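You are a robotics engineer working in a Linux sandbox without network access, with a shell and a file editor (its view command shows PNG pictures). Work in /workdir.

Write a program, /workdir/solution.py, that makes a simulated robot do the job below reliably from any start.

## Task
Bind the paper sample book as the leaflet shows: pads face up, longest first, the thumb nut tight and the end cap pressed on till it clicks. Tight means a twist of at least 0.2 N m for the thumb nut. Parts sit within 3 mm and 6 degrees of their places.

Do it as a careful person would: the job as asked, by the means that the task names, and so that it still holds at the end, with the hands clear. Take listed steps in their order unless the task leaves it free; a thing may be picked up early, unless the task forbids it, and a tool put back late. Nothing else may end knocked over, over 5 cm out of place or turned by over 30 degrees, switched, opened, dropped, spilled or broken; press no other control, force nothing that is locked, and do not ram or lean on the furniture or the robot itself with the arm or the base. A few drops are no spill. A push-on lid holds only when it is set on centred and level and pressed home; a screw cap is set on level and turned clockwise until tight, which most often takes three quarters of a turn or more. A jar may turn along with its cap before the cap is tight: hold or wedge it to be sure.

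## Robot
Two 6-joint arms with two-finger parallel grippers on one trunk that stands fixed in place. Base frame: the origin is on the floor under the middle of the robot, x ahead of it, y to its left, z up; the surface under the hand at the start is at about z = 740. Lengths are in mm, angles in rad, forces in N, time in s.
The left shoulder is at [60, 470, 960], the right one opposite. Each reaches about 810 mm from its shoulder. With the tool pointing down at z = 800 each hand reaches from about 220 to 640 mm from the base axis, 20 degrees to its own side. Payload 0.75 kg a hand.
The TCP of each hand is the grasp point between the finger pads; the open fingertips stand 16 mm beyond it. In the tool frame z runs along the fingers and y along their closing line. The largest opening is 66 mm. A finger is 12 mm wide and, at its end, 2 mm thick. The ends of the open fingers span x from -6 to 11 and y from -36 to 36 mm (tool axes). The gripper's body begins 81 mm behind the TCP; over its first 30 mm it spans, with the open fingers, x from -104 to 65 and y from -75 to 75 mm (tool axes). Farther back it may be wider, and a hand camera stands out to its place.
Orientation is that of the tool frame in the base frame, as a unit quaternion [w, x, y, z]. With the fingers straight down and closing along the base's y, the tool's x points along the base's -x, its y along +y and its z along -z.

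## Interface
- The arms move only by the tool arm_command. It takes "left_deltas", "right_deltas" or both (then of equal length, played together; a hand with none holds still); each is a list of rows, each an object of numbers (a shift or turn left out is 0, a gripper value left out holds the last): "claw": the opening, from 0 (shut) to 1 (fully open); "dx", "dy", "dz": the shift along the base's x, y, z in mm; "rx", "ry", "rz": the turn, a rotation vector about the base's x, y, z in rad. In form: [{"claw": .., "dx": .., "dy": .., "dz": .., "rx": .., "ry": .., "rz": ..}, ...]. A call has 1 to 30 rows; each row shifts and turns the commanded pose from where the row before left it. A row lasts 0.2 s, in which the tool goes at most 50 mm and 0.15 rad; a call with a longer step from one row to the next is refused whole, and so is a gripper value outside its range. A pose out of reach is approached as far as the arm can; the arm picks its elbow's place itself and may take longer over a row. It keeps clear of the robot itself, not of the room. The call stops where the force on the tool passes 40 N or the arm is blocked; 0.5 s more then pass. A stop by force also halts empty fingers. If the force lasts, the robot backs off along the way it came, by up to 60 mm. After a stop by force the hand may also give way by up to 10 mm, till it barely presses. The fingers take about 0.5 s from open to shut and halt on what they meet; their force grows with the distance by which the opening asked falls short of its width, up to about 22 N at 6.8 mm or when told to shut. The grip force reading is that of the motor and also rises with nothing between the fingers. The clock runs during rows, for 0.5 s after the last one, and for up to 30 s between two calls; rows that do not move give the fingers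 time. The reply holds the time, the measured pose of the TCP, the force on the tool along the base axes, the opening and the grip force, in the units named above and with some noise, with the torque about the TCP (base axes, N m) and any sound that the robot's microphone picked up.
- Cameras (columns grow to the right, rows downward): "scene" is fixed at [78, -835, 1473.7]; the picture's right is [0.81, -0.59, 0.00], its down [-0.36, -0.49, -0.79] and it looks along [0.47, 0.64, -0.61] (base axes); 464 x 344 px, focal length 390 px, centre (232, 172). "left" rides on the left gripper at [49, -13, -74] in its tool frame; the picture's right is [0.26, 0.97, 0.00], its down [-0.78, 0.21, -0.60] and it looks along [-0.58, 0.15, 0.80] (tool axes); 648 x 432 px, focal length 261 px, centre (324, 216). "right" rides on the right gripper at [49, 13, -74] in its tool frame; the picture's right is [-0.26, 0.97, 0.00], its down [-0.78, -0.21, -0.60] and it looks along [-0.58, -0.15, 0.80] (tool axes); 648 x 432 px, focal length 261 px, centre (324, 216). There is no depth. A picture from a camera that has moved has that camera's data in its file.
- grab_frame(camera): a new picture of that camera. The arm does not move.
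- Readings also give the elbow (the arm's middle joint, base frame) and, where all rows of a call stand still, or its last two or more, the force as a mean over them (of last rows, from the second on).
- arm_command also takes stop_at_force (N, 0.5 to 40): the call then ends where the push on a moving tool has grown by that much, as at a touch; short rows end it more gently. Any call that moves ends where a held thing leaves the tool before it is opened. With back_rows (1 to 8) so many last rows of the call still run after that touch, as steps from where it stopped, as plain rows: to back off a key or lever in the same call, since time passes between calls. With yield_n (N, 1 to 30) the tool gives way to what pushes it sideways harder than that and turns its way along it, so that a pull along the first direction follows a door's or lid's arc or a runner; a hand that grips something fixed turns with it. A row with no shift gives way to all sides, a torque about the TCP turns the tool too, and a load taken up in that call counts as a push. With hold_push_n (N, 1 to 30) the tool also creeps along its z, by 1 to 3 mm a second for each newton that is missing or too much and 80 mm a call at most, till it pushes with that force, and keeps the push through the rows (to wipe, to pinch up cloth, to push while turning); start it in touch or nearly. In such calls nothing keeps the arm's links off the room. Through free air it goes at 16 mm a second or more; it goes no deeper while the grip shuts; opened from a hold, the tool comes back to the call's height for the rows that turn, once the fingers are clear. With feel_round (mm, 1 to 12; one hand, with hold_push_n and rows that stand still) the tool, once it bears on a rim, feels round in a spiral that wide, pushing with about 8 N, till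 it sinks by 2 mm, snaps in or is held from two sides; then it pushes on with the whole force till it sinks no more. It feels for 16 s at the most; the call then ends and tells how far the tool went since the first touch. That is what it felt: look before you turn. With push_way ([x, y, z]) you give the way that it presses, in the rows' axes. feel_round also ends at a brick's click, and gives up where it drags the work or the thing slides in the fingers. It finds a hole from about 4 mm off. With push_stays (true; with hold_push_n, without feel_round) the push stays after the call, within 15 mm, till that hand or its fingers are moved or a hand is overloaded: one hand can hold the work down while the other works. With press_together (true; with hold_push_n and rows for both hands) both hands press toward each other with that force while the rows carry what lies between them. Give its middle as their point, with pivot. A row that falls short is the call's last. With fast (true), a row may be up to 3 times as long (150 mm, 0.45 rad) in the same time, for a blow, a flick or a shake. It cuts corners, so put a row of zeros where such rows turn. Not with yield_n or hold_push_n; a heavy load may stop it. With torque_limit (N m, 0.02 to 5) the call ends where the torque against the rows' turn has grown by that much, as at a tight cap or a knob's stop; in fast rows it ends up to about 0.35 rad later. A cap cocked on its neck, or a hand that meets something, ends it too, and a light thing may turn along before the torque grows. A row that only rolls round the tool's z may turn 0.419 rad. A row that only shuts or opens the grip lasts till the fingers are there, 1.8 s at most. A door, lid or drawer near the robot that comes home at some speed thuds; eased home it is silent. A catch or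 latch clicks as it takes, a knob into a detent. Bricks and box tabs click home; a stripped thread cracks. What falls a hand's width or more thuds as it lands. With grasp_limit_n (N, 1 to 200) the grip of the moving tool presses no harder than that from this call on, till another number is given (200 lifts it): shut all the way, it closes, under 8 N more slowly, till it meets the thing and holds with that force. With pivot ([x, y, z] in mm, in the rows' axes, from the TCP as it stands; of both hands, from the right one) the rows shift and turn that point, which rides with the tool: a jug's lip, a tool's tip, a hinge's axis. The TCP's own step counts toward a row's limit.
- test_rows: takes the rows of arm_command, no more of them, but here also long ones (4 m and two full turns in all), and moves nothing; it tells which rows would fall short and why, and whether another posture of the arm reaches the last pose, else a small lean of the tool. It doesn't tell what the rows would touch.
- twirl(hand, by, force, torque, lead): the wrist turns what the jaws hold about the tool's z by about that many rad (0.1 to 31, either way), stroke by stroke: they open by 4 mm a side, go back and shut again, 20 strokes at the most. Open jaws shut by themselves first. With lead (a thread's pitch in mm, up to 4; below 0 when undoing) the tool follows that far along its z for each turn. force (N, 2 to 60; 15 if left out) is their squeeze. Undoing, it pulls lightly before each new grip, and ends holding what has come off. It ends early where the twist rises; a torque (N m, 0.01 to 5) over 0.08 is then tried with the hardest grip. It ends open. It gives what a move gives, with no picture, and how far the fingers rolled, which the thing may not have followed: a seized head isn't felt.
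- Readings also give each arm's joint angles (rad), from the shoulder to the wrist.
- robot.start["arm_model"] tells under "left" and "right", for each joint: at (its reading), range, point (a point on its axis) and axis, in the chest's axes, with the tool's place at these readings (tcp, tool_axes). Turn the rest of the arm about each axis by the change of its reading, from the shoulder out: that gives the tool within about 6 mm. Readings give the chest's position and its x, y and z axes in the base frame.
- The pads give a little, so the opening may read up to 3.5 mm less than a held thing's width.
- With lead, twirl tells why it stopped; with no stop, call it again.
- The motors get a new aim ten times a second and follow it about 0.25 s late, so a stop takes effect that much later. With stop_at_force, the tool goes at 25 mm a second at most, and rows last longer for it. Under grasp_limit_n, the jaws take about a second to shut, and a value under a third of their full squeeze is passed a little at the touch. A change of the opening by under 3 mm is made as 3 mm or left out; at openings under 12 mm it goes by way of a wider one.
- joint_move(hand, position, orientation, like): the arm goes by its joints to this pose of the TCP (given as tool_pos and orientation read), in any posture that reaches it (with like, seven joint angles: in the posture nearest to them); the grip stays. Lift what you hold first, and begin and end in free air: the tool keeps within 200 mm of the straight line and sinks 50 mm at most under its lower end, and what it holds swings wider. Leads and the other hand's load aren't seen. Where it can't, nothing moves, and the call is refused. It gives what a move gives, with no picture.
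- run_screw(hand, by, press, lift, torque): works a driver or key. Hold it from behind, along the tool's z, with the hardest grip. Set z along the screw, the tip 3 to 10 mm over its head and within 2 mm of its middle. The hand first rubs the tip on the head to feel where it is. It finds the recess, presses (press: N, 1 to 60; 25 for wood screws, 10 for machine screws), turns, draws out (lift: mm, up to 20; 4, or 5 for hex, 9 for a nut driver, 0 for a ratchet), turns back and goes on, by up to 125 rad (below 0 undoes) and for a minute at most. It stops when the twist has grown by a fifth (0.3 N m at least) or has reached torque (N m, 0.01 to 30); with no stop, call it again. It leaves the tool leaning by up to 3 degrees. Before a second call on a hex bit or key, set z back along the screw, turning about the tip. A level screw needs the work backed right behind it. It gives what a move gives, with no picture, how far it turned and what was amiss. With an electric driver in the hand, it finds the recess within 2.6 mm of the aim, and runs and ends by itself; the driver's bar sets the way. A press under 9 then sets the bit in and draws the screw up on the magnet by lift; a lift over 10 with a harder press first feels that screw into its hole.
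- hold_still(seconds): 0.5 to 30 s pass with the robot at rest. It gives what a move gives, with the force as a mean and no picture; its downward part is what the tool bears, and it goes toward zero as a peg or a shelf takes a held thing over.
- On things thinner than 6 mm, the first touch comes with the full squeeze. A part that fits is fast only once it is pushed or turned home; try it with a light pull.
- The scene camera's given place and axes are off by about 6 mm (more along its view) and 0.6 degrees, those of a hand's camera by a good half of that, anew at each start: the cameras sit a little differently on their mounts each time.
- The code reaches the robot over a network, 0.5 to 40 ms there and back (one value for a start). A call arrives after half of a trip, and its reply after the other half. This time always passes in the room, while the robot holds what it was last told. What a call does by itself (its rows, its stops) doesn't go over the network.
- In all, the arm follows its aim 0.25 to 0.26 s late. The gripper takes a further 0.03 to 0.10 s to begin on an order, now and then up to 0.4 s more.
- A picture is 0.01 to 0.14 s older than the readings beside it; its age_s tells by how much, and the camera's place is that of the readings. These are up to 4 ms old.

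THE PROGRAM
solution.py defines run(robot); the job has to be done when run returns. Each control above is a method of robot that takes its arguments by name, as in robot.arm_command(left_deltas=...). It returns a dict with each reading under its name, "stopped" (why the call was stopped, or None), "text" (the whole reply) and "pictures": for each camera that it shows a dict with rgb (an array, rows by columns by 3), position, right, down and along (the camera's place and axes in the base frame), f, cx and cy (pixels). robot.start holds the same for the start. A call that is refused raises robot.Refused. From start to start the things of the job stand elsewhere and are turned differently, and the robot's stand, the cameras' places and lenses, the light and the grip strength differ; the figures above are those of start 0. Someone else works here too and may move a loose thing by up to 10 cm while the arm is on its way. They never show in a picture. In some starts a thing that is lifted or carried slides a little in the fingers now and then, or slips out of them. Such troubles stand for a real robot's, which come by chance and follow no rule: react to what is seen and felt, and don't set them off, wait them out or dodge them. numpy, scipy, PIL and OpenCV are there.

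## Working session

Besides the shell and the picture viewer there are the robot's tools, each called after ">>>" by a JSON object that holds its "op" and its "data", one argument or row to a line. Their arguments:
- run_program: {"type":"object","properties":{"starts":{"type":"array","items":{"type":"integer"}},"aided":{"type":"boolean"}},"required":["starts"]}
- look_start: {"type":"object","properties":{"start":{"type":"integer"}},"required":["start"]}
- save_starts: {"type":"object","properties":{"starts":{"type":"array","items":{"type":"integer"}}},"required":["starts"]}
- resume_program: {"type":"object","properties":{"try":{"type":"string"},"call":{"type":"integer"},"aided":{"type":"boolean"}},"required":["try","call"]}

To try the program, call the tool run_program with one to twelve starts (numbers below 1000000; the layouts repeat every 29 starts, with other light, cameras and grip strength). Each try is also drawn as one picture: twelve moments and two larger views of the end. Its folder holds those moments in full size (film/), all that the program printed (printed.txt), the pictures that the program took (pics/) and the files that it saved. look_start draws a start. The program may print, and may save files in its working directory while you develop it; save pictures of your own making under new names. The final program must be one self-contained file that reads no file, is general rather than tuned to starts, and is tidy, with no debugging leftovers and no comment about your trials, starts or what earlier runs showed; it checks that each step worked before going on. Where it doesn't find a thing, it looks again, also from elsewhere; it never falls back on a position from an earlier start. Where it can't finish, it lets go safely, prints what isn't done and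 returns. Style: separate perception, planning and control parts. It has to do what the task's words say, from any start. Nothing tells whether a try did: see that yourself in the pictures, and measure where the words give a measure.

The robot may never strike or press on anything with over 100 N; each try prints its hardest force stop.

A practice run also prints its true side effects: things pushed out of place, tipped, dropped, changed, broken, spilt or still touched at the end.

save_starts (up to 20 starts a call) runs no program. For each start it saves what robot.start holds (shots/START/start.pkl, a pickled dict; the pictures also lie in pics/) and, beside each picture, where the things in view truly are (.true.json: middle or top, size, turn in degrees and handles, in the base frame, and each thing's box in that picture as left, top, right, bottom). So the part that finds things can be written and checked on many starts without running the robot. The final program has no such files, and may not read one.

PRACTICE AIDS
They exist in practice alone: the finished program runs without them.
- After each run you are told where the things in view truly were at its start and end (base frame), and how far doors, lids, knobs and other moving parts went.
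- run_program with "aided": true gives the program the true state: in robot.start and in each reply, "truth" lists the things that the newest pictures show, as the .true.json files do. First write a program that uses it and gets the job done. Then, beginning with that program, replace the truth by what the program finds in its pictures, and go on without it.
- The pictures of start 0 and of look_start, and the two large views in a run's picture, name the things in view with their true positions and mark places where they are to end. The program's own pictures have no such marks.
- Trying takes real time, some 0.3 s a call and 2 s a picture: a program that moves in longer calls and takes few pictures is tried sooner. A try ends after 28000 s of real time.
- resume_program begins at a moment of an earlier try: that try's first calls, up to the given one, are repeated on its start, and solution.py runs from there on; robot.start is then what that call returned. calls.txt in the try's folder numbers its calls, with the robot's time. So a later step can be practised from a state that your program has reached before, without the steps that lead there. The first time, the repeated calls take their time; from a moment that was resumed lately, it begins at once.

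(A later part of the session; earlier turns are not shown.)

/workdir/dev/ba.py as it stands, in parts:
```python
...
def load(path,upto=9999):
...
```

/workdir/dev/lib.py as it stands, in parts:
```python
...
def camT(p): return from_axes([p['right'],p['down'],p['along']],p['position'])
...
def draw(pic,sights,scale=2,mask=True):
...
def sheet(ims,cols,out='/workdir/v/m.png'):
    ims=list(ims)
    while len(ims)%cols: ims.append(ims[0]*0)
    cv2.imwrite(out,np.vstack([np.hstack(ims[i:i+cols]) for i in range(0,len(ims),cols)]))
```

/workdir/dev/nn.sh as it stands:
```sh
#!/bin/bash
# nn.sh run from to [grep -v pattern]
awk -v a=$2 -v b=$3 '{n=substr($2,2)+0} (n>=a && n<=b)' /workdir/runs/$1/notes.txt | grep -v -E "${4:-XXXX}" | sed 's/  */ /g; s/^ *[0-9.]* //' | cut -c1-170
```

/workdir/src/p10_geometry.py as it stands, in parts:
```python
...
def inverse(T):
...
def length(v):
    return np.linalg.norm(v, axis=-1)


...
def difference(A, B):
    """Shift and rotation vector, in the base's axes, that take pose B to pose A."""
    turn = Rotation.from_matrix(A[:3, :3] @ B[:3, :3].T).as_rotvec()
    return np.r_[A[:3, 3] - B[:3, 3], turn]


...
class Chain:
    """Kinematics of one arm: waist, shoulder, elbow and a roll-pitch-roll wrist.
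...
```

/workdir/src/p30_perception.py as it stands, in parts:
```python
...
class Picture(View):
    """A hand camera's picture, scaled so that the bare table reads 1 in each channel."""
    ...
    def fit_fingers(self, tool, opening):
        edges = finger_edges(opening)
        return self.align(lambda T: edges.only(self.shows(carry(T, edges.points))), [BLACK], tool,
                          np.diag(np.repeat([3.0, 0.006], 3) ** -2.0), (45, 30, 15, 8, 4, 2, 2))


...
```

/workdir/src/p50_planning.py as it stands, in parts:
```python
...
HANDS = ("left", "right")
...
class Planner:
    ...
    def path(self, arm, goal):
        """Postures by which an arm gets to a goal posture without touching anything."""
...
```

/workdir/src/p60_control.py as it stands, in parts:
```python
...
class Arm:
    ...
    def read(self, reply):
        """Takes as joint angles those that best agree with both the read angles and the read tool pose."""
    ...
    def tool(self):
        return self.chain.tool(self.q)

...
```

```bash
cd /workdir/dev; ./nn.sh 048_start217 105 256 'turn \[|inspect|< pull|line_up|> approach|orange' | grep -E "rub| T pink|> pull|observe r pink" | cut -c1-140 | head -50; cat ../src/p40_world.py
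```

```text
#110 < observe r pink sh0.93 sc1.00 sp0.02 mk1.00 (668.9,-210.1,752.0 y-91.8 s0.0)
#110 > pull R pink pull[right (666.2,-274.8,776.6 y-162.1 s28.6) [-15.99 0.49 0. ] None]
#117 T pink [ 674. -276. 755. -92. 0.] -> [ 668. -276. 755. -92. 0.]
#117 < rub R (658.2,-274.6,776.6 y-162.1 s28.6) 12.00 [ 3.81 0.56 -4.68 0.07 -0.71 -0.07] [22.20 6.10 -2.80]
#123 < observe r pink sh0.94 sc1.00 sp0.02 mk1.00 (667.0,-209.0,752.0 y-91.7 s0.0)
#128 < observe r pink sh0.93 sc1.00 sp0.02 mk1.00 (663.1,-209.7,752.0 y-91.7 s0.0)
#128 > pull R pink pull[right (660.4,-274.4,776.6 y-161.9 s28.6) [-8. 0.24 0. ] None]
#135 T pink [ 668. -276. 755. -92. 0.] -> [ 672. -274. 755. -91. 0.]
#135 < rub R (656.4,-274.3,776.6 y-161.9 s28.6) 18.00 [ 7.74 2.02 -4.66 0.57 -1.69 0.09] [19.40 6.50 -1.80]
#141 < observe r pink sh0.87 sc1.00 sp0.02 mk1.00 (669.0,-206.6,752.0 y-91.5 s0.0)
#146 < observe r pink sh0.92 sc1.00 sp0.02 mk1.00 (667.0,-208.0,752.0 y-91.5 s0.0)
#146 > pull R pink pull[right (664.6,-272.8,776.5 y-161.9 s28.6) [-15.99 0.41 0. ] None]
#153 < rub R (656.6,-272.6,776.5 y-161.9 s28.6) 18.00 [ 7.56 -0.17 -4.86 0.45 -1.69 0.01] [23.70 6.50 -1.30]
#159 < observe r pink sh0.88 sc1.00 sp0.02 mk1.00 (668.1,-207.2,752.0 y-91.5 s0.0)
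#164 < observe r pink sh0.94 sc1.00 sp0.02 mk1.00 (666.2,-207.5,752.0 y-91.5 s0.0)
#164 > pull R pink pull[right (663.7,-272.3,776.5 y-161.8 s28.6) [-15.99 0.43 0. ] None]
#171 T pink [ 671. -274. 755. -91. 0.] -> [ 675. -271. 755. -91. 0.]
#171 < rub R (655.7,-272.1,776.5 y-161.8 s28.6) 24.00 [ 9.54 1.54 -4.98 0.71 -2.39 -0.09] [22.40 5.60 0.40]
#177 < observe r pink sh0.85 sc1.00 sp0.02 mk1.00 (671.3,-203.9,752.0 y-91.5 s0.0)
#182 < observe r pink sh0.93 sc1.00 sp0.02 mk1.00 (669.4,-205.3,752.0 y-91.5 s0.0)
#182 > pull R pink pull[right (666.9,-270.1,776.5 y-161.7 s28.6) [-15.99 0.42 -0. ] None]
#189 < rub R (658.9,-269.9,776.5 y-161.7 s28.6) 24.00 [ 9.42 0.88 -4.93 0.65 -1.97 -0.03] [22.90 7.00 1.20]
#195 < observe r pink sh0.91 sc1.00 sp0.02 mk1.00 (671.4,-204.5,752.0 y-91.7 s0.0)
#200 < observe r pink sh0.92 sc1.00 sp0.02 mk1.00 (670.3,-204.5,752.0 y-91.6 s0.0)
#225 < observe r pink sh0.90 sc1.00 sp0.02 mk1.00 (666.2,-201.0,752.0 y-91.2 s0.0)
#225 > pull R pink pull[right (664.0,-265.8,776.6 y-161.3 s28.6) [-55.99 1.19 -0. ] None]
#232 T pink [ 675. -271. 755. -91. 0.] -> [ 666. -268. 755. -91. 0.]
#232 < rub R (650.0,-265.5,776.6 y-161.3 s28.6) 24.00 [ 9.85 1.5 -4.95 0.91 -2.29 -0.41] [22.40 6.00 0.70]
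#238 < observe r pink sh0.94 sc1.00 sp0.02 mk1.00 (658.9,-197.8,752.0 y-91.2 s0.0)
#243 < observe r pink sh0.94 sc1.00 sp0.02 mk1.00 (657.4,-198.8,752.0 y-91.0 s0.0)
#243 > pull R pink pull[right (655.5,-263.5,776.5 y-160.9 s28.6) [-47.99 0.84 -0. ] None]
#250 T pink [ 666. -268. 755. -91. 0.] -> [ 660. -267. 755. -91. 0.]
#250 < rub R (639.5,-263.3,776.5 y-160.9 s28.6) 24.00 [10.06 0.76 -4.95 0.79 -2.22 -0.29] [21.40 6.70 1.70]
#256 < observe r pink sh0.94 sc0.92 sp0.02 mk1.00 (654.2,-198.2,752.0 y-90.8 s0.0)


class World:
    """Where the things are and how the arms truly stand: one Kalman filter, fed with sightings.

    Each arm has the errors of Chain.corrected; the last six change as the arm moves about.
    """

    ARM_SPREAD = np.array([0.02, 0.03, 0.03, 0.05, 0.03, 0.07] + [4.0] * 3 + [0.012, 0.012, 0.0] + [2.0] * 2
                          + [0.4] * 3 + [0.002] * 3 + [0.45] * 3 + [0.003] * 3)
    UNKNOWN = np.array([60.0] * 3 + [0.6] * 3)
    MODEL_ERROR = np.array([0.1] * 3 + [0.0015] * 3)
    BLUR = 0.003  # rad by which a thing may look too big or too small, and so too near or too far

    def __init__(self, chains):
        self.nominal = chains
        self.errors = {hand: np.zeros(26) for hand in chains}
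        self.mounts = {}
        self.postures = {}
        self.poses = {}
        self.fallen = set()  # parts that may lie any way up
        self.floors = {**dict.fromkeys(PARTS, TABLE), **dict.fromkeys(SLABS[:-1], REST), STAND: TABLE + BASE}  # the likeliest
        self.slots = {hand: np.arange(26) + 26 * k for k, hand in enumerate(chains)}
        self.slots.update({thing: np.arange(6) + 26 * len(chains) + 6 * k for k, thing in enumerate(THINGS)})
        self.P = np.diag(np.r_[np.tile(self.ARM_SPREAD, len(chains)), np.tile(self.UNKNOWN, len(THINGS))] ** 2)

    def chain(self, hand):
        return self.nominal[hand].corrected(self.errors[hand])

    def camera(self, hand):
        return self.chain(hand).tool(self.postures[hand]) @ self.mounts[hand]

    def moved(self, hand, q):
        """The arm looks from a new posture: what was learned about the last spot fades."""
        keep = np.exp(-length(q - self.postures.get(hand, q)) / 0.8 - 0.03)
        self.postures[hand] = q
        local = self.slots[hand][20:]
        self.errors[hand][20:] *= keep
        self.P[local] *= keep
        self.P[:, local] *= keep
        self.P[local, local] += (1.0 - keep ** 2) * self.ARM_SPREAD[20:] ** 2

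    def put(self, thing, T, spread):
        """Starts anew with a thing at about this pose."""
        slot = self.slots[thing]
        self.poses[thing] = T
        self.P[slot], self.P[:, slot] = 0.0, 0.0
        self.P[slot, slot] = np.square(spread)

    def loosen(self, thing, spread):
        slot = self.slots[thing]
        self.P[slot, slot] += np.square(spread)

    def forget(self, thing):
        self.poses.pop(thing, None)

    def dependence(self, hand, thing, T):
        """How the pose in which a thing appears to the camera depends on the filter's state."""
        q = self.postures[hand]
        held = inverse(self.chain(hand).tool(q)) @ T
        H = np.zeros((6, len(self.P)))
        H[:, self.slots[thing]] = np.eye(6)
        for column, step in zip(self.slots[hand], np.eye(26) * 1e-4):
            H[:, column] = -1e4 * difference(self.nominal[hand].corrected(self.errors[hand] + step).tool(q) @ held, T)
        return H

    def spread(self, hand, thing):
        H = self.dependence(hand, thing, self.poses[thing])
        return np.sqrt(np.diag(H @ self.P @ H.T))

    def correct(self, H, surprise, R, gate=np.inf):
        """A Kalman step, unless the surprise is beyond the gate."""
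        S = H @ self.P @ H.T + R
        if surprise @ np.linalg.solve(S, surprise) > gate:
            return False
        gain = np.linalg.solve(S, H @ self.P).T
        step = gain @ surprise
        self.P -= gain @ H @ self.P
        self.P = (self.P + self.P.T) / 2
        for hand in self.errors:
            self.errors[hand] += step[self.slots[hand]]
        for thing in self.poses:
            self.poses[thing] = nudged(self.poses[thing], step[self.slots[thing]])
        return True

    def observe(self, hand, thing, sighting):
        """Takes in a sighting; where it contradicts what was known, the thing has moved."""
        noise = np.linalg.inv(sighting.information + np.diag(self.UNKNOWN ** -2.0))
        R = noise + np.diag(self.MODEL_ERROR ** 2)
        H = self.dependence(hand, thing, sighting.pose)
        seen = sighting.pose
        ray = carry(seen, thing.body.middle) - self.camera(hand)[:3, 3]
        R[:3, :3] += np.outer(ray, ray) * (ray @ ray) * self.BLUR ** 2 / thing.size[:2].prod()
        if thing in self.poses and (thing.body.round or thing is PLATE):
            self.poses[thing] = thing.twin(self.poses[thing], seen)
        if thing not in self.poses or not self.correct(
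                H, difference(seen, self.poses[thing]) + noise @ sighting.pull, R, 45.0):
            own = self.slots[hand]  # or else the arm is not quite as thought
            self.P[own, own] += (thing in self.poses) * (np.repeat([0.1, 0.0, 2.0], [14, 6, 6]) * self.ARM_SPREAD) ** 2
            self.put(thing, seen, self.UNKNOWN)
            self.correct(H, noise @ sighting.pull, R)
        for known in self.poses:
            self.settle(known)

    def settle(self, thing):
        """A thing that may well lie level on the table or on a rest does so, and the stand always."""
        slot, rows = self.slots[thing], np.eye(len(self.P))
        gate = np.inf if thing is STAND else 14.0
        axis = self.poses[thing][:3, 2]
        rest = unit(axis * [1, 1, 0]) if thing.body.round and abs(axis[2]) < 0.7 else np.sign(axis[2]) * UP
        if self.P[slot[3], slot[3]] > 0.002 ** 2:
            if not self.correct(rows[slot[3:5]], np.cross(axis, rest)[:2], np.eye(2) * 0.001 ** 2, gate):
                return
        floor, unsure = self.floors[thing], thing is PLATE or thing in self.fallen
        for z, doubt in ((floor, 2.5 if unsure else np.inf), (TABLE + REST - floor, 1.0)):
            if 0.2 ** 2 < self.P[slot[2], slot[2]] < doubt ** 2:
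                foot = carry(self.poses[thing], thing.hull())[:, 2].min() if rest[2] < 1.0 else self.poses[thing][2, 3]
                self.correct(rows[slot[2:3]], np.array([z - foot]), np.eye(1) * 0.15 ** 2, gate)
```

```bash
cd /workdir; cat src/p45_eyes.py
```

```text
class Eyes:
    """Takes pictures and keeps the world up to date: loose things, held parts and bound ones."""

    def __init__(self, robot, world, arms):
        self.robot, self.world, self.arms = robot, world, arms
        self.bound = {}  # part: its pose on the stand
        self.floor = Floor()
        self.rails = np.zeros((0, 3))  # points on the rests near the part in work
        self.shots, self.whites = {}, {}
        for hand, arm in arms.items():
            shot = self.shots[hand] = robot.start["pictures"][hand]
            white = np.percentile(shot["rgb"][:150], 70, axis=(0, 1)).astype(np.float32)
            picture = Picture(shot, from_axes([shot["right"], shot["down"], shot["along"]], shot["position"]), white)
            self.whites[hand] = [picture.balance()]
            world.mounts[hand] = inverse(picture.fit_fingers(arm.tool(), arm.opening).pose) @ picture.camera

    def places(self):
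        """All known (thing, pose) pairs."""
        poses = dict(self.world.poses)
        if STAND in poses:
            poses.update({part: poses[STAND] @ T for part, T in self.bound.items()})
        poses.update({arm.held: arm.tool() @ arm.grip for arm in self.arms.values() if arm.held})
        return list(poses.items())

    def look_of(self, thing):
        slabs = [part for part in self.bound if part in SLABS]
        return loaded_stand(slabs[-1]) if thing is STAND and slabs else thing

    def screens(self, thing, arm, tool=None):
        """Gives, for a pose of the thing, the things that may hide it from this arm's camera."""
        fixed = [(arm.held, (arm.tool() if tool is None else tool) @ arm.grip)] if arm.held not in (None, thing) else []
        if thing is STAND:
            return lambda T: fixed + [(part, T @ seat) for part, seat in self.bound.items()]
        fixed += [(other, T) for other, T in self.places() if other is not thing and (other is STAND or other in self.bound)]
        return lambda T: fixed

    def view(self, arm):
        view = View(self.shots[arm.hand], arm.tool() @ self.world.mounts[arm.hand])
        view.mask_fingers(arm.tool(), arm.opening)
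        return view

    def picture(self, arm):
        hand = arm.hand
        arm.come_to_rest()
        shot = self.robot.grab_frame(camera=hand)["pictures"][hand]
        self.world.moved(hand, arm.q)
        picture = Picture(shot, self.world.camera(hand), np.median(self.whites[hand], axis=0))
        picture.mask_fingers(arm.tool(), arm.opening)
        if not arm.held:
            self.whites[hand].append(picture.balance())
        return picture

    def expected(self, arm, picture, thing):
        """A fit of a thing near where it is thought to be."""
        look, screens = self.look_of(thing), self.screens(thing, arm)
        spread = np.minimum(self.world.spread(arm.hand, thing) + np.repeat([2.0, 0.01], 3), np.repeat([12.0, 0.15], 3))
        sighting = picture.fit(look, self.world.poses[thing], spread, screens)
        return picture.facing(look, sighting, screens, thing in self.world.fallen)

    def accept(self, arm, picture, thing, sighting):
        self.world.observe(arm.hand, thing, sighting)
        picture.camera = self.world.camera(arm.hand)

    def locate(self, arm, picture, thing, strict=False, shown=0.1):
        """Looks for a loose thing where it was and then in the whole picture, if that share of it should show there."""
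        look, sighting, fallen = self.look_of(thing), None, thing in self.world.fallen
        if thing in self.world.poses:
            if picture.shows(carry(self.world.poses[thing], thing.body.rim)).mean() < shown:
                return False
            sighting = self.expected(arm, picture, thing)
        if fallen or not (sighting and (sighting.sure or sighting.score > 0.85)):
            elsewhere = picture.search(look, self.screens(thing, arm), 0.72 if strict and look is thing else 0.3, fallen)
            if elsewhere and thing is STAND and thing in self.world.poses:
                turned = abs(wrap(heading(elsewhere.pose) - heading(self.world.poses[thing])))
                elsewhere = elsewhere if turned < 2.4 else None  # else its ends are mixed up
            if elsewhere and not (sighting and sighting.merit > elsewhere.merit - 0.03):
                sighting = elsewhere
        if not (sighting and (sighting.sure if strict else sighting.fair)):
            return False
        self.accept(arm, picture, thing, sighting)
        return True

    def survey(self, arm, picture, things):
        for thing in things:
            if thing not in self.bound and all(thing is not other.held for other in self.arms.values()):
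                self.locate(arm, picture, thing, strict=True, shown=0.6)

    def confirm(self, arm, picture, thing):
        """Takes in a thing where it shows about where it was; tells whether it does."""
        sighting = self.expected(arm, picture, thing)
        seen = bool(sighting and sighting.share > 0.06 and sighting.score > 0.75 - 0.15 * sighting.marks)
        if seen:
            self.accept(arm, picture, thing, sighting)
        return seen

    def follow_stand(self, arm, picture, pushed=(0.0, 0.0)):
        """Takes in where the stand has got to, which a part on its post may have pushed; tells whether it shows."""
        far = length(pushed)
        if far > 1.5:
            self.world.poses[STAND] = self.world.poses[STAND] @ shift(*pushed)
        self.world.loosen(STAND, [0.7, 0.7, 0.0, 0.0, 0.0, 0.01 + far / 100.0])
        return self.confirm(arm, picture, STAND)

    def measure_grip(self, arm, picture):
        """Finds how the held part sits in the fingers; only a clearly better fit shows that it has slid or turned."""
        part, tool = arm.held, arm.tool()
        pivot = tool @ shift(*FINGERTIP)
        kept, slid = [0.3] * 3 + [0.005] * 3, [2.5, 0.8, 2.5, 0.015, 0.02 if part.body.round else 0.06, 0.015]
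        trials = [(np.zeros(3), kept), (np.zeros(3), slid)]
        if not part.body.round:
            trials += [((0.0, pitch, 0.0), slid) for pitch in (0.2, -0.2, 0.45, -0.45, 0.75, -0.75, 1.1, -1.1)]
            trials += [(yaw * arm.grip[:3, 2], [2.5, 1.5, 2.5, 0.04, 0.06, 0.04]) for yaw in (0.06, -0.06, 0.14, -0.14)]
        best = None
        for turn, spread in trials:
            guess = pivot @ pose(rotation(turn)) @ inverse(pivot) @ tool @ arm.grip
            sighting = picture.fit(part, guess, spread, self.screens(part, arm), tool[:3, :3])
            if sighting and (not best or sighting.score > best.score + 0.08 and sighting.merit > best.merit):
                best = sighting
            if best and best.score > (0.92 if spread is kept else 0.8):
                break
        if best and best.fair:
            arm.grip = inverse(tool) @ best.pose
        return bool(best and best.fair)

    def on_stand(self, arm, picture, part, guess, spread):
        """A sighting of a part near a guess, if there is one; both are in the stand's frame."""
        stand = self.world.poses[STAND]
        sighting = picture.fit(part, stand @ guess, spread, self.screens(part, arm))
        return replace(sighting, pose=inverse(stand) @ sighting.pose) if sighting and sighting.score > 0.45 else None
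```

```bash
cd /workdir; grep -n "def fit_fingers" -A28 src/p30_perception.py; grep -n "def mask_fingers" -A22 src/p30_perception.py; grep -n "FINGER" src/*.py | cut -c1-170; grep -n "def fit(" -A75 src/p30_perception.py; cat dev/lib.py | head -30
```

```text
349:    def fit_fingers(self, tool, opening):
350-        edges = finger_edges(opening)
351-        return self.align(lambda T: edges.only(self.shows(carry(T, edges.points))), [BLACK], tool,
352-                          np.diag(np.repeat([3.0, 0.006], 3) ** -2.0), (45, 30, 15, 8, 4, 2, 2))
353-
354-
355-@dataclass
356-class Sighting:
357-    pose: np.ndarray
358-    information: np.ndarray  # what the edges alone tell about the pose
359-    pull: np.ndarray  # which way they would move it still
360-    edges: Edges
361-    matched: np.ndarray
362-    share: float = 0.0  # of its outline that is in view
363-    score: float = 0.0  # for its outline and its colour
364-    spill: float = 0.0  # how much of its colour there is outside it
365-    marks: float = 0.0  # for its holes or posts
366-    side: int = 0  # for which way up it is
367-
368-    @property
369-    def merit(self):
370-        merit = self.score * (0.3 + 0.7 * self.marks) * (1.0 - self.spill) * (0.5 + 0.5 * self.matched.mean())
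371-        return merit if self.side >= 0 else 0.4 * merit
372-
373-    @property
374-    def fair(self):
375-        """Good enough for a thing that was expected there."""
376-        return self.score > 0.55 and self.share > 0.12
377-
111:    def mask_fingers(self, tool, opening):
112-        (tip, top, _, _), _, (corner, bottom, _, _) = FINGER_OUTLINE
113-        outline = np.array([np.add(top, 0.55 * np.subtract(top, tip)), tip, corner, bottom]) + [0.0, opening / 2, 0.0]
114-        hidden = np.zeros_like(self.clear)
115-        for mirror in (1.0, -1.0):
116-            pixels = self.project(carry(tool, outline * [1.0, mirror, 1.0]))
117-            beyond = [pixels[-1] + [0, 500], pixels[0] + [0, 900]]
118-            cv2.fillPoly(hidden, [np.vstack([pixels, beyond]).round().astype(np.int32)], 1)
119-        self.clear &= 1 - cv2.dilate(hidden, np.ones((7, 7), np.uint8))
120-
121-    def shows(self, points, others=()):
122-        """Which points are in the picture and not behind the fingers or other (thing, pose) pairs."""
123-        pixels = np.clip(self.project(points).round(), 0, np.array(self.clear.shape[::-1]) - 1).astype(int)
124-        shown = self.clear[pixels[:, 1], pixels[:, 0]] > 0
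125-        for thing, T in others:
126-            own = inverse(T)
127-            for solid in thing.solids:
128-                shown &= ~solid.hides(carry(own, self.eye), carry(own, points))
129-        return shown
130-
131-    def edges(self, thing, T, screens):
132-        """The edges of a thing at T that are in view, and their share of its outline."""
133-        edges = edges_of(thing, carry(inverse(T), self.eye), self.focal)
src/p30_perception.py:9:FINGER_OUTLINE = [((7.65, 2.2, 15.8), (16.6, 21.0, -28.0), (1.0, 0.0, 0.0), 24),
src/p30_perception.py:12:FINGERTIP = np.array([2.5, 0.0, 15.5])
src/p30_perception.py:82:        for start, end, outward, count in FINGER_OUTLINE:
src/p30_perception.py:112:        (tip, top, _, _), _, (corner, bottom, _, _) = FINGER_OUTLINE
src/p45_eyes.py:109:        pivot = tool @ shift(*FINGERTIP)
src/p50_planning.py:53:        aslant = spin(1, lean) @ DOWN @ shift(0.0 if body.round else -FINGERTIP[0])
src/p50_planning.py:92:    x, y, back = seen[..., 0], np.abs(seen[..., 1]), FINGERTIP[2] - seen[..., 2]
src/p50_planning.py:186:            costs += (held @ np.r_[FINGERTIP, 1.0])[:, 0] / 8.0  # a touch on the post tilts a part that is held far from it
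243:    def fit(self, thing, guess, spread, screens, axes=np.eye(3)):
244-        """Fits a thing within a spread, in the given axes, of a guess; screens gives what may hide it at a pose."""
245-        slack = 1.5 * min(12.0, max(spread[:3])) + 0.4 * max(spread[3:]) * thing.size[0] * (not thing.body.round)
246-        scale = self.focal / length(guess[:3, 3] - self.eye)
247-        reach, ragged = np.clip(slack * scale, 3.0, 18.0), thing.body.knurl * scale
248-        reaches = [r for r in (reach, reach / 2, reach / 4) if r >= 3.0] + [2.0 + ragged] * 2
249-        colours = [solid.colour for solid in thing.solids]
250-        root = np.kron(np.eye(2), axes) / spread
251-        sighting = self.align(lambda T: self.edges(thing, T, screens)[0], colours, guess, root @ root.T, reaches, ragged)
252-        return sighting and self.judge(thing, sighting, screens)
253-
254-    def judge(self, thing, sighting, screens):
255-        """Rates a fit by its outline, its colour, and its holes or posts."""
256-        body, edges, T = thing.body, sighting.edges, sighting.pose
257-        others, eye = screens(T), carry(inverse(T), self.eye)
258-        face = carry(T, thing.face(eye))
259-        face = face[np.all([self.shows(face + 2.5 * way, others) for way in circle(4)], axis=0)]
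260-        if edges.outline.sum() < 8 or len(face) < 3 * (not thing.is_stand):
261-            return None
262-        fill = self.fill(body.colour, self.project(face)) if len(face) > 2 else 1.0
263-        rim = edges.only(edges.outline & (edges.solids == 0))
264-        around = carry(T, rim.points) + 5.0 * self.normals(rim, T)[1] @ self.camera[:3, :2].T
265-        around = around[self.shows(around, others)]
266-        sighting.spill = body.colour.likeness(self.colours(self.project(around))).mean() if len(around) > 2 else 0.0
267-        sighting.share = self.edges(thing, T, screens)[1]
268-        matched, ends = sighting.matched[edges.outline], np.abs(edges.tangents[edges.outline, 1]) > 0.5
269-        sides = [matched[side].mean() for side in (ends, ~ends) if side.sum() >= 6 and not body.round]
270-        sighting.score = (matched.mean() + min(sides, default=matched.mean())) / 2 * min(1.0, fill / 0.8)
271-        marks = [sighting.matched[edges.solids > 0].mean()] if thing.is_stand and (edges.solids > 0).sum() >= 10 else []
272-        for load in thing.solids[LOAD:]:
273-            spots = carry(T, load.middle + (load.skin() - load.middle) * [0.7, 0.7, 1.0])
274-            spots = spots[self.shows(spots, others)]
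275-            marks += [min(1.0, self.fill(load.colour, self.project(spots)) / 0.4)] if len(spots) > 5 else []
276-        for mouth in thing.mouths(eye):
277-            spots = carry(T, np.vstack([1.5 * circle(4), 6.0 * circle(8)]) + mouth)
278-            if self.shows(spots[:4], others).all():
279-                colours = np.log(self.colours(self.project(spots)) + 0.03)
280-                marks.append(min(1.0, np.median(length(colours[:4] - np.median(colours[4:], axis=0))) / 0.6))
281-        sighting.marks = (sighting.score * (1.0 - sighting.spill)) ** 3 if thing.blind else min(marks, default=0.5 * body.round)
282-        sighting.side = self.side_check(thing, T, others) if thing.emblem else 0
283-        return sighting
284-
285-    def side_check(self, thing, T, others):
286-        """Whether the face in view is the one that a thing at T shows: 1 if so, -1 if not, 0 if that can't be told."""
287-        emblem, body = thing.emblem, thing.body
288-        steep = unit(carry(inverse(T), self.eye) - body.middle)[2]
289-        rows = carry(T, emblem.rows + (body.high if steep > 0.0 else body.low)[2] * UP)
290-        rows = rows[self.shows(rows.reshape(-1, 3), others).reshape(len(rows), -1).all(axis=1)]
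291-        if abs(steep) < 0.55 or len(rows) < len(emblem.rows) / 2:
292-            return 0
293-        pixels = self.project(rows)
294-        light = np.log(self.colours(pixels).mean(axis=-1) + 0.03).mean(axis=-1)
295-        marked = np.abs(light @ [1.0, -2.0, 1.0]).max() > emblem.least
296-        if thing.labelled and not marked and length(pixels[:, 0] - pixels[:, 2]).min() < LEGIBLE:
297-            return 0
298-        return 1 if marked == ((steep > 0.0) == emblem.on_top) else -1
299-
300-    def facing(self, thing, sighting, screens, fallen):
301-        """The sighting, turned over if it is of a lettered part that has fallen and shows its other face."""
302-        if fallen and sighting and thing.labelled and sighting.score > 0.55 and sighting.side < 0:
303-            return self.fit(thing, thing.turned_over(sighting.pose), [8.0] * 3 + [0.1] * 3, screens)
304-        return sighting
305-
306-    def guesses(self, thing, body, purity):
307-        """Rough poses for a thing, from the patches that have the colour of one of its solids."""
308-        size = body.high - body.low
309-        z = TABLE + BASE if thing.is_stand else TABLE if body.round else (TABLE + REST) / 2
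310-        mask = ((body.colour.likeness(cv2.blur(self.image, (3, 3)), 0.05 * self.bleached) > purity) & self.clear).astype(np.uint8)
311-        mask = cv2.morphologyEx(mask, cv2.MORPH_OPEN, np.ones((3, 3), np.uint8))
312-        for contour in cv2.findContours(mask, cv2.RETR_EXTERNAL, cv2.CHAIN_APPROX_NONE)[0]:
313-            spots = self.cast(contour[:, 0], z + body.low[2] + 0.7 * size[2])[:, :2].astype(np.float32)
314-            centre, sides, angle = cv2.minAreaRect(spots)
315-            filled = cv2.contourArea(cv2.convexHull(spots)) / size[:2].prod()
316-            if not (0.22 < filled < 2.5 and (WORK_AREA[0] < centre).all() and (centre < WORK_AREA[1]).all()):
317-                continue
318-            for quarter in range(1 if body.round else 4):
import glob,pickle,json,sys,time
for _f in sorted(glob.glob(__import__('os').environ.get('SRC','/workdir/src')+'/p*.py')): exec(compile(open(_f).read(),_f,'exec'))
np.set_printoptions(precision=2,suppress=True,linewidth=170)
def qT(r,h):
    q=r[h+'_orientation'];return pose(Rotation.from_quat([q[1],q[2],q[3],q[0]]).as_matrix(),r[h+'_tool_pos'])
def camT(p): return from_axes([p['right'],p['down'],p['along']],p['position'])
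def start(s): return pickle.load(open(f'/workdir/shots/{s}/start.pkl','rb'))
def true_poses(things):
    out={}
    for t in things:
        for th in THINGS:
            if (t['name'].split()[0]==th.name.split()[0] and t['name'].split()[-1]==th.name.split()[-1]) or (th is STAND and 'stand' in t['name']):
                T=level(*t['centre'],np.radians(t['yaw']))@shift(-th.body.middle[0]);T[2,3]=t['foot_top_z'][0]-th.body.low[2];out[th]=T
    return out
def truth_at(s):
    return true_poses([t for c in('scene','left','right') for t in json.load(open(f'/workdir/shots/{s}/pics/000_{c}.true.json'))['things']])
def draw(pic,sights,scale=2,mask=True):
    im=np.clip(pic.image*170,0,255).astype(np.uint8)
    if mask: im[pic.clear==0,2]=np.maximum(im[pic.clear==0,2],80)
    im=cv2.resize(im,None,fx=scale,fy=scale,interpolation=cv2.INTER_CUBIC)[:,:,::-1].copy()
    for f in sights:
        if f is None: continue
        for u,m in zip(pic.project(carry(f.pose,f.edges.points)),f.matched):
            cv2.circle(im,tuple(np.round((u+.5)*scale-.5).astype(int).tolist()),1,(0,255,0) if m else (0,0,255),-1)
    return im
def sheet(ims,cols,out='/workdir/v/m.png'):
    ims=list(ims)
    while len(ims)%cols: ims.append(ims[0]*0)
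    cv2.imwrite(out,np.vstack([np.hstack(ims[i:i+cols]) for i in range(0,len(ims),cols)]))
```

```bash
cd /workdir; sed -n 1,14p src/p30_perception.py; sed -n 74,110p src/p30_perception.py; sed -n 143,242p src/p30_perception.py; cat > dev/ff1.py <<'E'
from lib import *
def startinfo(st,hand):
    chain=Chain(st['arm_model'][hand],st['chest position'])
    class W: nominal={hand:chain}
    class R: start=st
    arm=Arm.__new__(Arm); arm.hand=hand; arm.nominal=chain; arm.heard=''; arm.read(st)
    return chain,arm
def fitshot(shot,tool,opening,mount,white=None):
    white=np.percentile(shot["rgb"][:150],70,axis=(0,1)).astype(np.float32) if white is None else white
    pic=Picture(shot,tool@mount,white)
    s=pic.fit_fingers(tool,opening)
    return pic,s,inverse(s.pose)@pic.camera
if __name__=='__main__':
    log=pickle.load(open('/workdir/runs/%s/log.pkl'%sys.argv[1],'rb'));st=log[0][2];hand=sys.argv[2]
    chain,arm=startinfo(st,hand);tool=chain.tool(arm.q);m0=inverse(tool)@camT(st['pictures'][hand])
    ims=[];op=arm.opening
    pic,s,m=fitshot(st['pictures'][hand],tool,op,m0);print('start',difference(m,m0)*[1,1,1,57,57,57],s.matched.mean().round(2));ims.append(draw(pic,[s],1,False))
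    n=0
    for k,(name,kw,r,_) in enumerate(log[1:],1):
        if isinstance(r,str): continue
        if name=='grab_frame' and kw['camera']==hand and op>65:
            pic,s,m=fitshot(r['pictures'][hand],tool,op,m0);print(k,difference(m,m0)*[1,1,1,57,57,57],s.matched.mean().round(2));ims.append(draw(pic,[s],1,False));n+=1
            if n>16: break
        op=r.get(hand+'_grip_width',op)
    sheet([cv2.resize(i,None,fx=1.4,fy=1.4) for i in ims[:2]],2,'/workdir/scratch/ff.png')
E
cd dev; python3 ff1.py 048_start217 right
```

```text
# =============================================================================
# Perception: pictures of the hand cameras, and things fitted to their edges.
# =============================================================================

# Silhouette of a finger in the tool frame (y counts outward from the jaw's face):
# start, end, outward direction and number of samples of each straight piece.
FINGER_OUTLINE = [((7.65, 2.2, 15.8), (16.6, 21.0, -28.0), (1.0, 0.0, 0.0), 24),
                  ((6.5, 0.08, 15.5), (0.0, -0.07, 15.2), (0.0, -1.0, 0.2), 6),
                  ((-2.2, 0.08, 14.5), (-22.2, 5.65, -40.56), (-1.0, 0.0, 0.0), 24)]
FINGERTIP = np.array([2.5, 0.0, 15.5])
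OVEREXPOSED = 251.0
EDGE_NOISE = 0.7  # px, with room for errors that neighbouring samples share
    edges = Edges.joined(pieces)
    lettering = thing.labelled & (edges.points[:, 0] > thing.body.high[0] - 1.0) & (edges.kinds == CREASE)
    return edges.only(~lettering & ((edges.solids == 0) | ~thing.body.hides(eye, edges.points)))


def finger_edges(opening):
    pieces = []
    for mirror in (np.array([1.0, 1.0, 1.0]), np.array([1.0, -1.0, 1.0])):
        for start, end, outward, count in FINGER_OUTLINE:
            points = np.linspace(start, end, count + 4)[2:-2] + [0.0, opening / 2, 0.0]
            pieces.append((points * mirror, unit(np.subtract(end, start)) * mirror, outward * mirror, OUTLINE, 0, 1.0))
    return Edges.joined(pieces)


class View:
    """What a hand camera at a given pose can see."""

    def __init__(self, shot, camera):
        self.camera = camera
        self.focal = shot["f"]
        self.centre = np.array([shot["cx"], shot["cy"]]) - 0.5
        self.clear = np.zeros(shot["rgb"].shape[:2], np.uint8)
        self.clear[4:-4, 4:-4] = 1

    @property
    def eye(self):
        return self.camera[:3, 3]

    def project(self, points):
        seen = carry(inverse(self.camera), points)
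        return self.focal * seen[..., :2] / np.maximum(seen[..., 2:], 1.0) + self.centre

    def cast(self, pixels, z):
        """Where the pixels' rays meet the level z."""
        rays = np.c_[(pixels - self.centre) / self.focal, np.ones(len(pixels))] @ self.camera[:3, :3].T
        return self.eye + rays * ((z - self.eye[2]) / np.minimum(rays[:, 2:], -0.02))


    def sensitivity(self, points, normals, T):
        """How far edge points move along their normals in the picture as the pose T is nudged."""
        seen = carry(inverse(self.camera), points)
        depth = np.maximum(seen[:, 2:], 1.0)
        slopes = np.c_[normals, -(normals * seen[:, :2]).sum(axis=1, keepdims=True) / depth] * self.focal / depth
        slopes = slopes @ self.camera[:3, :3].T
        return np.c_[slopes, np.cross(points - T[:3, 3], slopes)]

    def doubt(self, thing, T, screens):
        """How poorly this view would place a level thing at T, or the stand's tall post's tip, in mm."""
        edges, share = self.edges(thing, T, screens)
        centre = T @ shift(z=TALL_POST * thing.is_stand)
        J = self.sensitivity(carry(T, edges.points), self.normals(edges, T)[1], centre)
        weights = edges.weights * np.where(edges.solids > 0, 0.3, 1.0) / EDGE_NOISE ** 2
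        prior = np.diag(np.array([10.0, 10.0, 2.0, 0.015, 0.015, 0.001 if thing.body.round else 0.1]) ** -2.0)
        spread = np.diag(np.linalg.inv(J.T @ (J * weights[:, None]) + prior))
        return np.sqrt(spread[:2].sum() + 0.1 * spread[2] + 30.0 ** 2 * spread[5]) + 0.5 * (1.0 - share) ** 2


class Picture(View):
    """A hand camera's picture, scaled so that the bare table reads 1 in each channel."""

    def __init__(self, shot, camera, white):
        super().__init__(shot, camera)
        self.raw = cv2.GaussianBlur(shot["rgb"].astype(np.float32), (0, 0), 0.6)
        self.bleached = (self.raw.max(axis=2) > OVEREXPOSED) & (self.raw.min(axis=2) < OVEREXPOSED)
        self.scale(white)

    def scale(self, white):
        """Scales by the table's raw colour; an overexposed channel is taken to be no darker than the others."""
        self.white, image = white, self.raw / white
        self.image = np.where(self.raw > OVEREXPOSED, image.max(axis=2, keepdims=True), image)

    def balance(self):
        """Scales the picture by the table's colour in it, where enough of that shows; gives that colour."""
        pixels = np.argwhere(self.clear[::4, ::4])[:, ::-1] * 4
        spots = self.cast(pixels, TABLE)[:, :2]
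        pixels = pixels[((spots > WORK_AREA[0] + 50) & (spots < WORK_AREA[1] - 130)).all(axis=1)]
        if self.eye[2] > TABLE + 260.0 and len(pixels) > 1500:
            colours = self.raw[pixels[:, 1], pixels[:, 0]]
            light, sound = colours.mean(axis=1), colours.max(axis=1) < OVEREXPOSED
            table = np.median(colours[light > 0.7 * np.percentile(light, 90)], axis=0)
            if table.max() > OVEREXPOSED and sound.sum() > 50:  # then only its shaded places tell its hue
                hue = np.median(colours[sound & (light >= np.percentile(light[sound], 85))], axis=0)
                table = hue * (table / hue).max()
            self.scale(table)
        return self.white

    def colours(self, pixels):
        grid = pixels.reshape(len(pixels), -1, 2).astype(np.float32)
        found = cv2.remap(self.image, grid, None, cv2.INTER_LINEAR, borderMode=cv2.BORDER_REPLICATE)
        return found.reshape(pixels.shape[:-1] + (3,))

    def fill(self, colour, pixels):
        """The share of some pixels that may well have a colour."""
        columns, rows = pixels.round().astype(int).T
        return colour.likeness(self.colours(pixels), 0.027 + 0.06 * self.bleached[rows, columns]).mean()

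    def trace(self, edges, colours, T, reach):
        """Looks across each edge for a change of colour: normals, places along them, and which were found."""
        at, across = self.normals(edges, T)
        steps = np.arange(-reach - 2.5, reach + 2.51, 0.5)
        line = at[:, None] + steps[:, None] * across[:, None]
        along = across[:, ::-1] * [1.0, -1.0] * np.where(edges.kinds == HOLE, 0.3, 1.0)[:, None]
        profile = sum(self.colours(line + k * along[:, None]) for k in (-1, 0, 1)) / 3
        like = np.zeros(profile.shape[:2])
        for k, colour in enumerate(colours):
            like[edges.solids == k] = colour.likeness(profile[edges.solids == k])
        change = length(profile[:, 2:] - profile[:, :-2])
        before, peak, after = change[:, 2:-4], change[:, 3:-3], change[:, 4:-2]
        inside, outside = like[:, :-8], like[:, 8:] * (edges.kinds <= FOOT)[:, None]
        steps = steps[4:-4]
        merit = (np.minimum(peak, 0.15) * ((peak >= before) & (peak > after)) * (0.05 + inside) * (1.0 - 0.7 * outside)
                 * np.exp(-0.5 * (steps / reach) ** 2))
        best = np.arange(len(at)), merit.argmax(axis=1)
        bend = np.minimum((before - 2 * peak + after)[best], -1e-6)
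        offsets = steps[best[1]] + np.clip(0.25 * (before - after)[best] / bend, -0.25, 0.25)
        return across, (at * across).sum(axis=1) + offsets, (merit[best] > 0.004) & (peak[best] > 0.02)

    def align(self, edges_at, colours, guess, prior, reaches, ragged=0.0):
        """Moves a pose, of which a guess and its information are given, till its edges lie on the picture's."""
        T = guess
        for reach in reaches:
            edges = edges_at(T)
            if len(edges.points) < 8:
                return None
            normals, places, found = self.trace(edges, colours, T, reach)
            for scale in np.maximum(0.35 + ragged, reach * np.array([0.4, 0.25, 0.15, 0.1])):
                points = carry(T, edges.points)
                misses = places - (self.project(points) * normals).sum(axis=1)
                J = self.sensitivity(points, normals, T)
                weights = found * edges.weights / (1.0 + (misses / scale) ** 2) / max(EDGE_NOISE, 2 * scale) ** 2
                information = J.T @ (J * weights[:, None])
                pull = J.T @ (weights * misses)
                step = np.linalg.solve(information + prior, pull - prior @ difference(T, guess))
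                T = nudged(T, step)
        matched = found & (np.abs(misses) < np.where((edges.kinds == FOOT) | (edges.solids == LOAD), 1.9, 0.9) + ragged)
        return Sighting(T, information, pull - information @ step, edges, matched)

start [-4.95  1.74  4.39 -0.17  0.1   0.82] 0.61
20 [-6.18 -1.38  9.96 -0.23 -0.1   0.1 ] 0.97
23 [-6.18 -1.36 10.   -0.21 -0.11  0.1 ] 0.99
26 [-6.19 -1.39 10.   -0.23 -0.1   0.1 ] 1.0
29 [-6.2  -1.33  9.98 -0.2  -0.09  0.12] 1.0
32 [-6.18 -1.37 10.01 -0.22 -0.1   0.11] 1.0
35 [-6.19 -1.37  9.92 -0.21 -0.08  0.1 ] 0.99
38 [-6.18 -1.4   9.93 -0.23 -0.09  0.09] 0.98
41 [-6.18 -1.4   9.95 -0.24 -0.09  0.09] 0.95
44 [-6.19 -1.37  9.93 -0.22 -0.08  0.11] 1.0
47 [-6.17 -1.37  9.97 -0.22 -0.11  0.1 ] 1.0
76 [-6.2  -1.32  9.94 -0.19 -0.09  0.12] 0.95
79 [-6.17 -1.37  9.96 -0.22 -0.11  0.1 ] 0.99
105 [-6.19 -1.36  9.97 -0.22 -0.09  0.11] 1.0
110 [-6.18 -1.38  9.98 -0.23 -0.1   0.1 ] 0.96
123 [-6.16 -1.39  9.99 -0.24 -0.12  0.1 ] 0.99
128 [-6.18 -1.39  9.98 -0.23 -0.1   0.1 ] 0.95
141 [-6.18 -1.38  9.97 -0.23 -0.1   0.1 ] 0.97
```

View /workdir/scratch/ff.png

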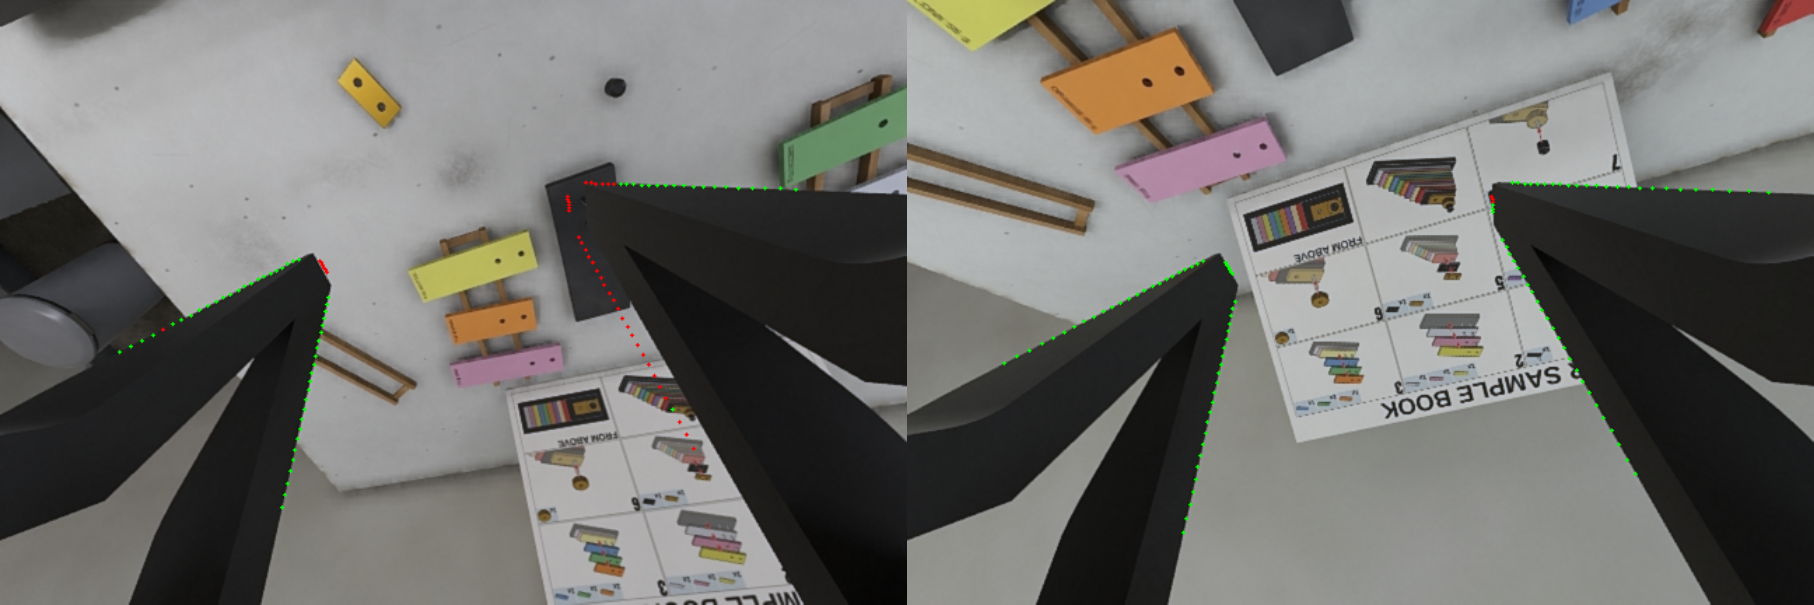

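```bash
cd /workdir/dev; nproc; cat > ff2.py <<'E'
from ff1 import *
from multiprocessing import Pool
import os
def one(d):
    try: log=pickle.load(open(d+'/log.pkl','rb'))
    except Exception as e: return []
    st=log[0][2];out=[]
    if 'arm_model' not in st or st['time_s']>0: return []
    for hand in HANDS:
        chain,arm=startinfo(st,hand);tool=chain.tool(arm.q);m0=inverse(tool)@camT(st['pictures'][hand]);op=arm.opening
        shots=[st['pictures'][hand]]
        for name,kw,r,_ in log[1:]:
            if isinstance(r,str): continue
            if name=='grab_frame' and kw['camera']==hand and op>65: shots.append(r['pictures'][hand])
            op=r.get(hand+'_grip_width',op)
            if len(shots)>10: break
        R=[]
        for sh in shots:
            pic,s,m=fitshot(sh,tool,arm.opening,m0);R.append(np.r_[difference(m,m0),s.matched.mean()])
        out.append((os.path.basename(d),hand,np.array(R)))
    return out
if __name__=='__main__':
    ds=sorted(glob.glob('/workdir/runs/03[89]_*')+glob.glob('/workdir/runs/04[0-48]_*'))
    with Pool(4) as p: res=sum(p.map(one,ds),[])
    pickle.dump(res,open('ff2.pkl','wb'))
    rows=[]
    for d,h,R in res:
        med=np.median(R[R[:,6]>=np.percentile(R[:,6],40)],axis=0);e=length(R[:,:3]-med[:3])
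        rows+=[(r[6],x,k) for k,(r,x) in enumerate(zip(R,e))]
        if e[0]>0.4 or R[:,6].max()<0.95: print(d,h,'err',e.round(1)[:6],'match',R[:6,6].round(2),'best',R[:,6].max().round(2))
    rows=np.array(rows);print(len(res))
    for lo,hi in ((0,.7),(.7,.8),(.8,.85),(.85,.9),(.9,.95),(.95,1.01)):
        m=(rows[:,0]>=lo)&(rows[:,0]<hi)
        if m.any(): print(lo,hi,m.sum(),'start',(m&(rows[:,2]==0)).sum(),'err med %.2f max %.2f'%(np.median(rows[m,1]),rows[m,1].max()))
E
time OMP_NUM_THREADS=1 python3 ff2.py
```

```text
2
048_start217 right err [6.5 0.  0.  0.  0.  0. ] match [0.61 0.97 0.99 1.   1.   1.  ] best 1.0
144
0 0.7 1 start 1 err med 6.51 max 6.51
0.7 0.8 1 start 1 err med 0.08 max 0.08
0.8 0.85 3 start 3 err med 0.11 max 0.12
0.85 0.9 28 start 13 err med 0.10 max 0.33
0.9 0.95 132 start 40 err med 0.10 max 0.87
0.95 1.01 1410 start 86 err med 0.06 max 1.15
real	1m23.696s
user	2m27.653s
sys	0m11.376s
```

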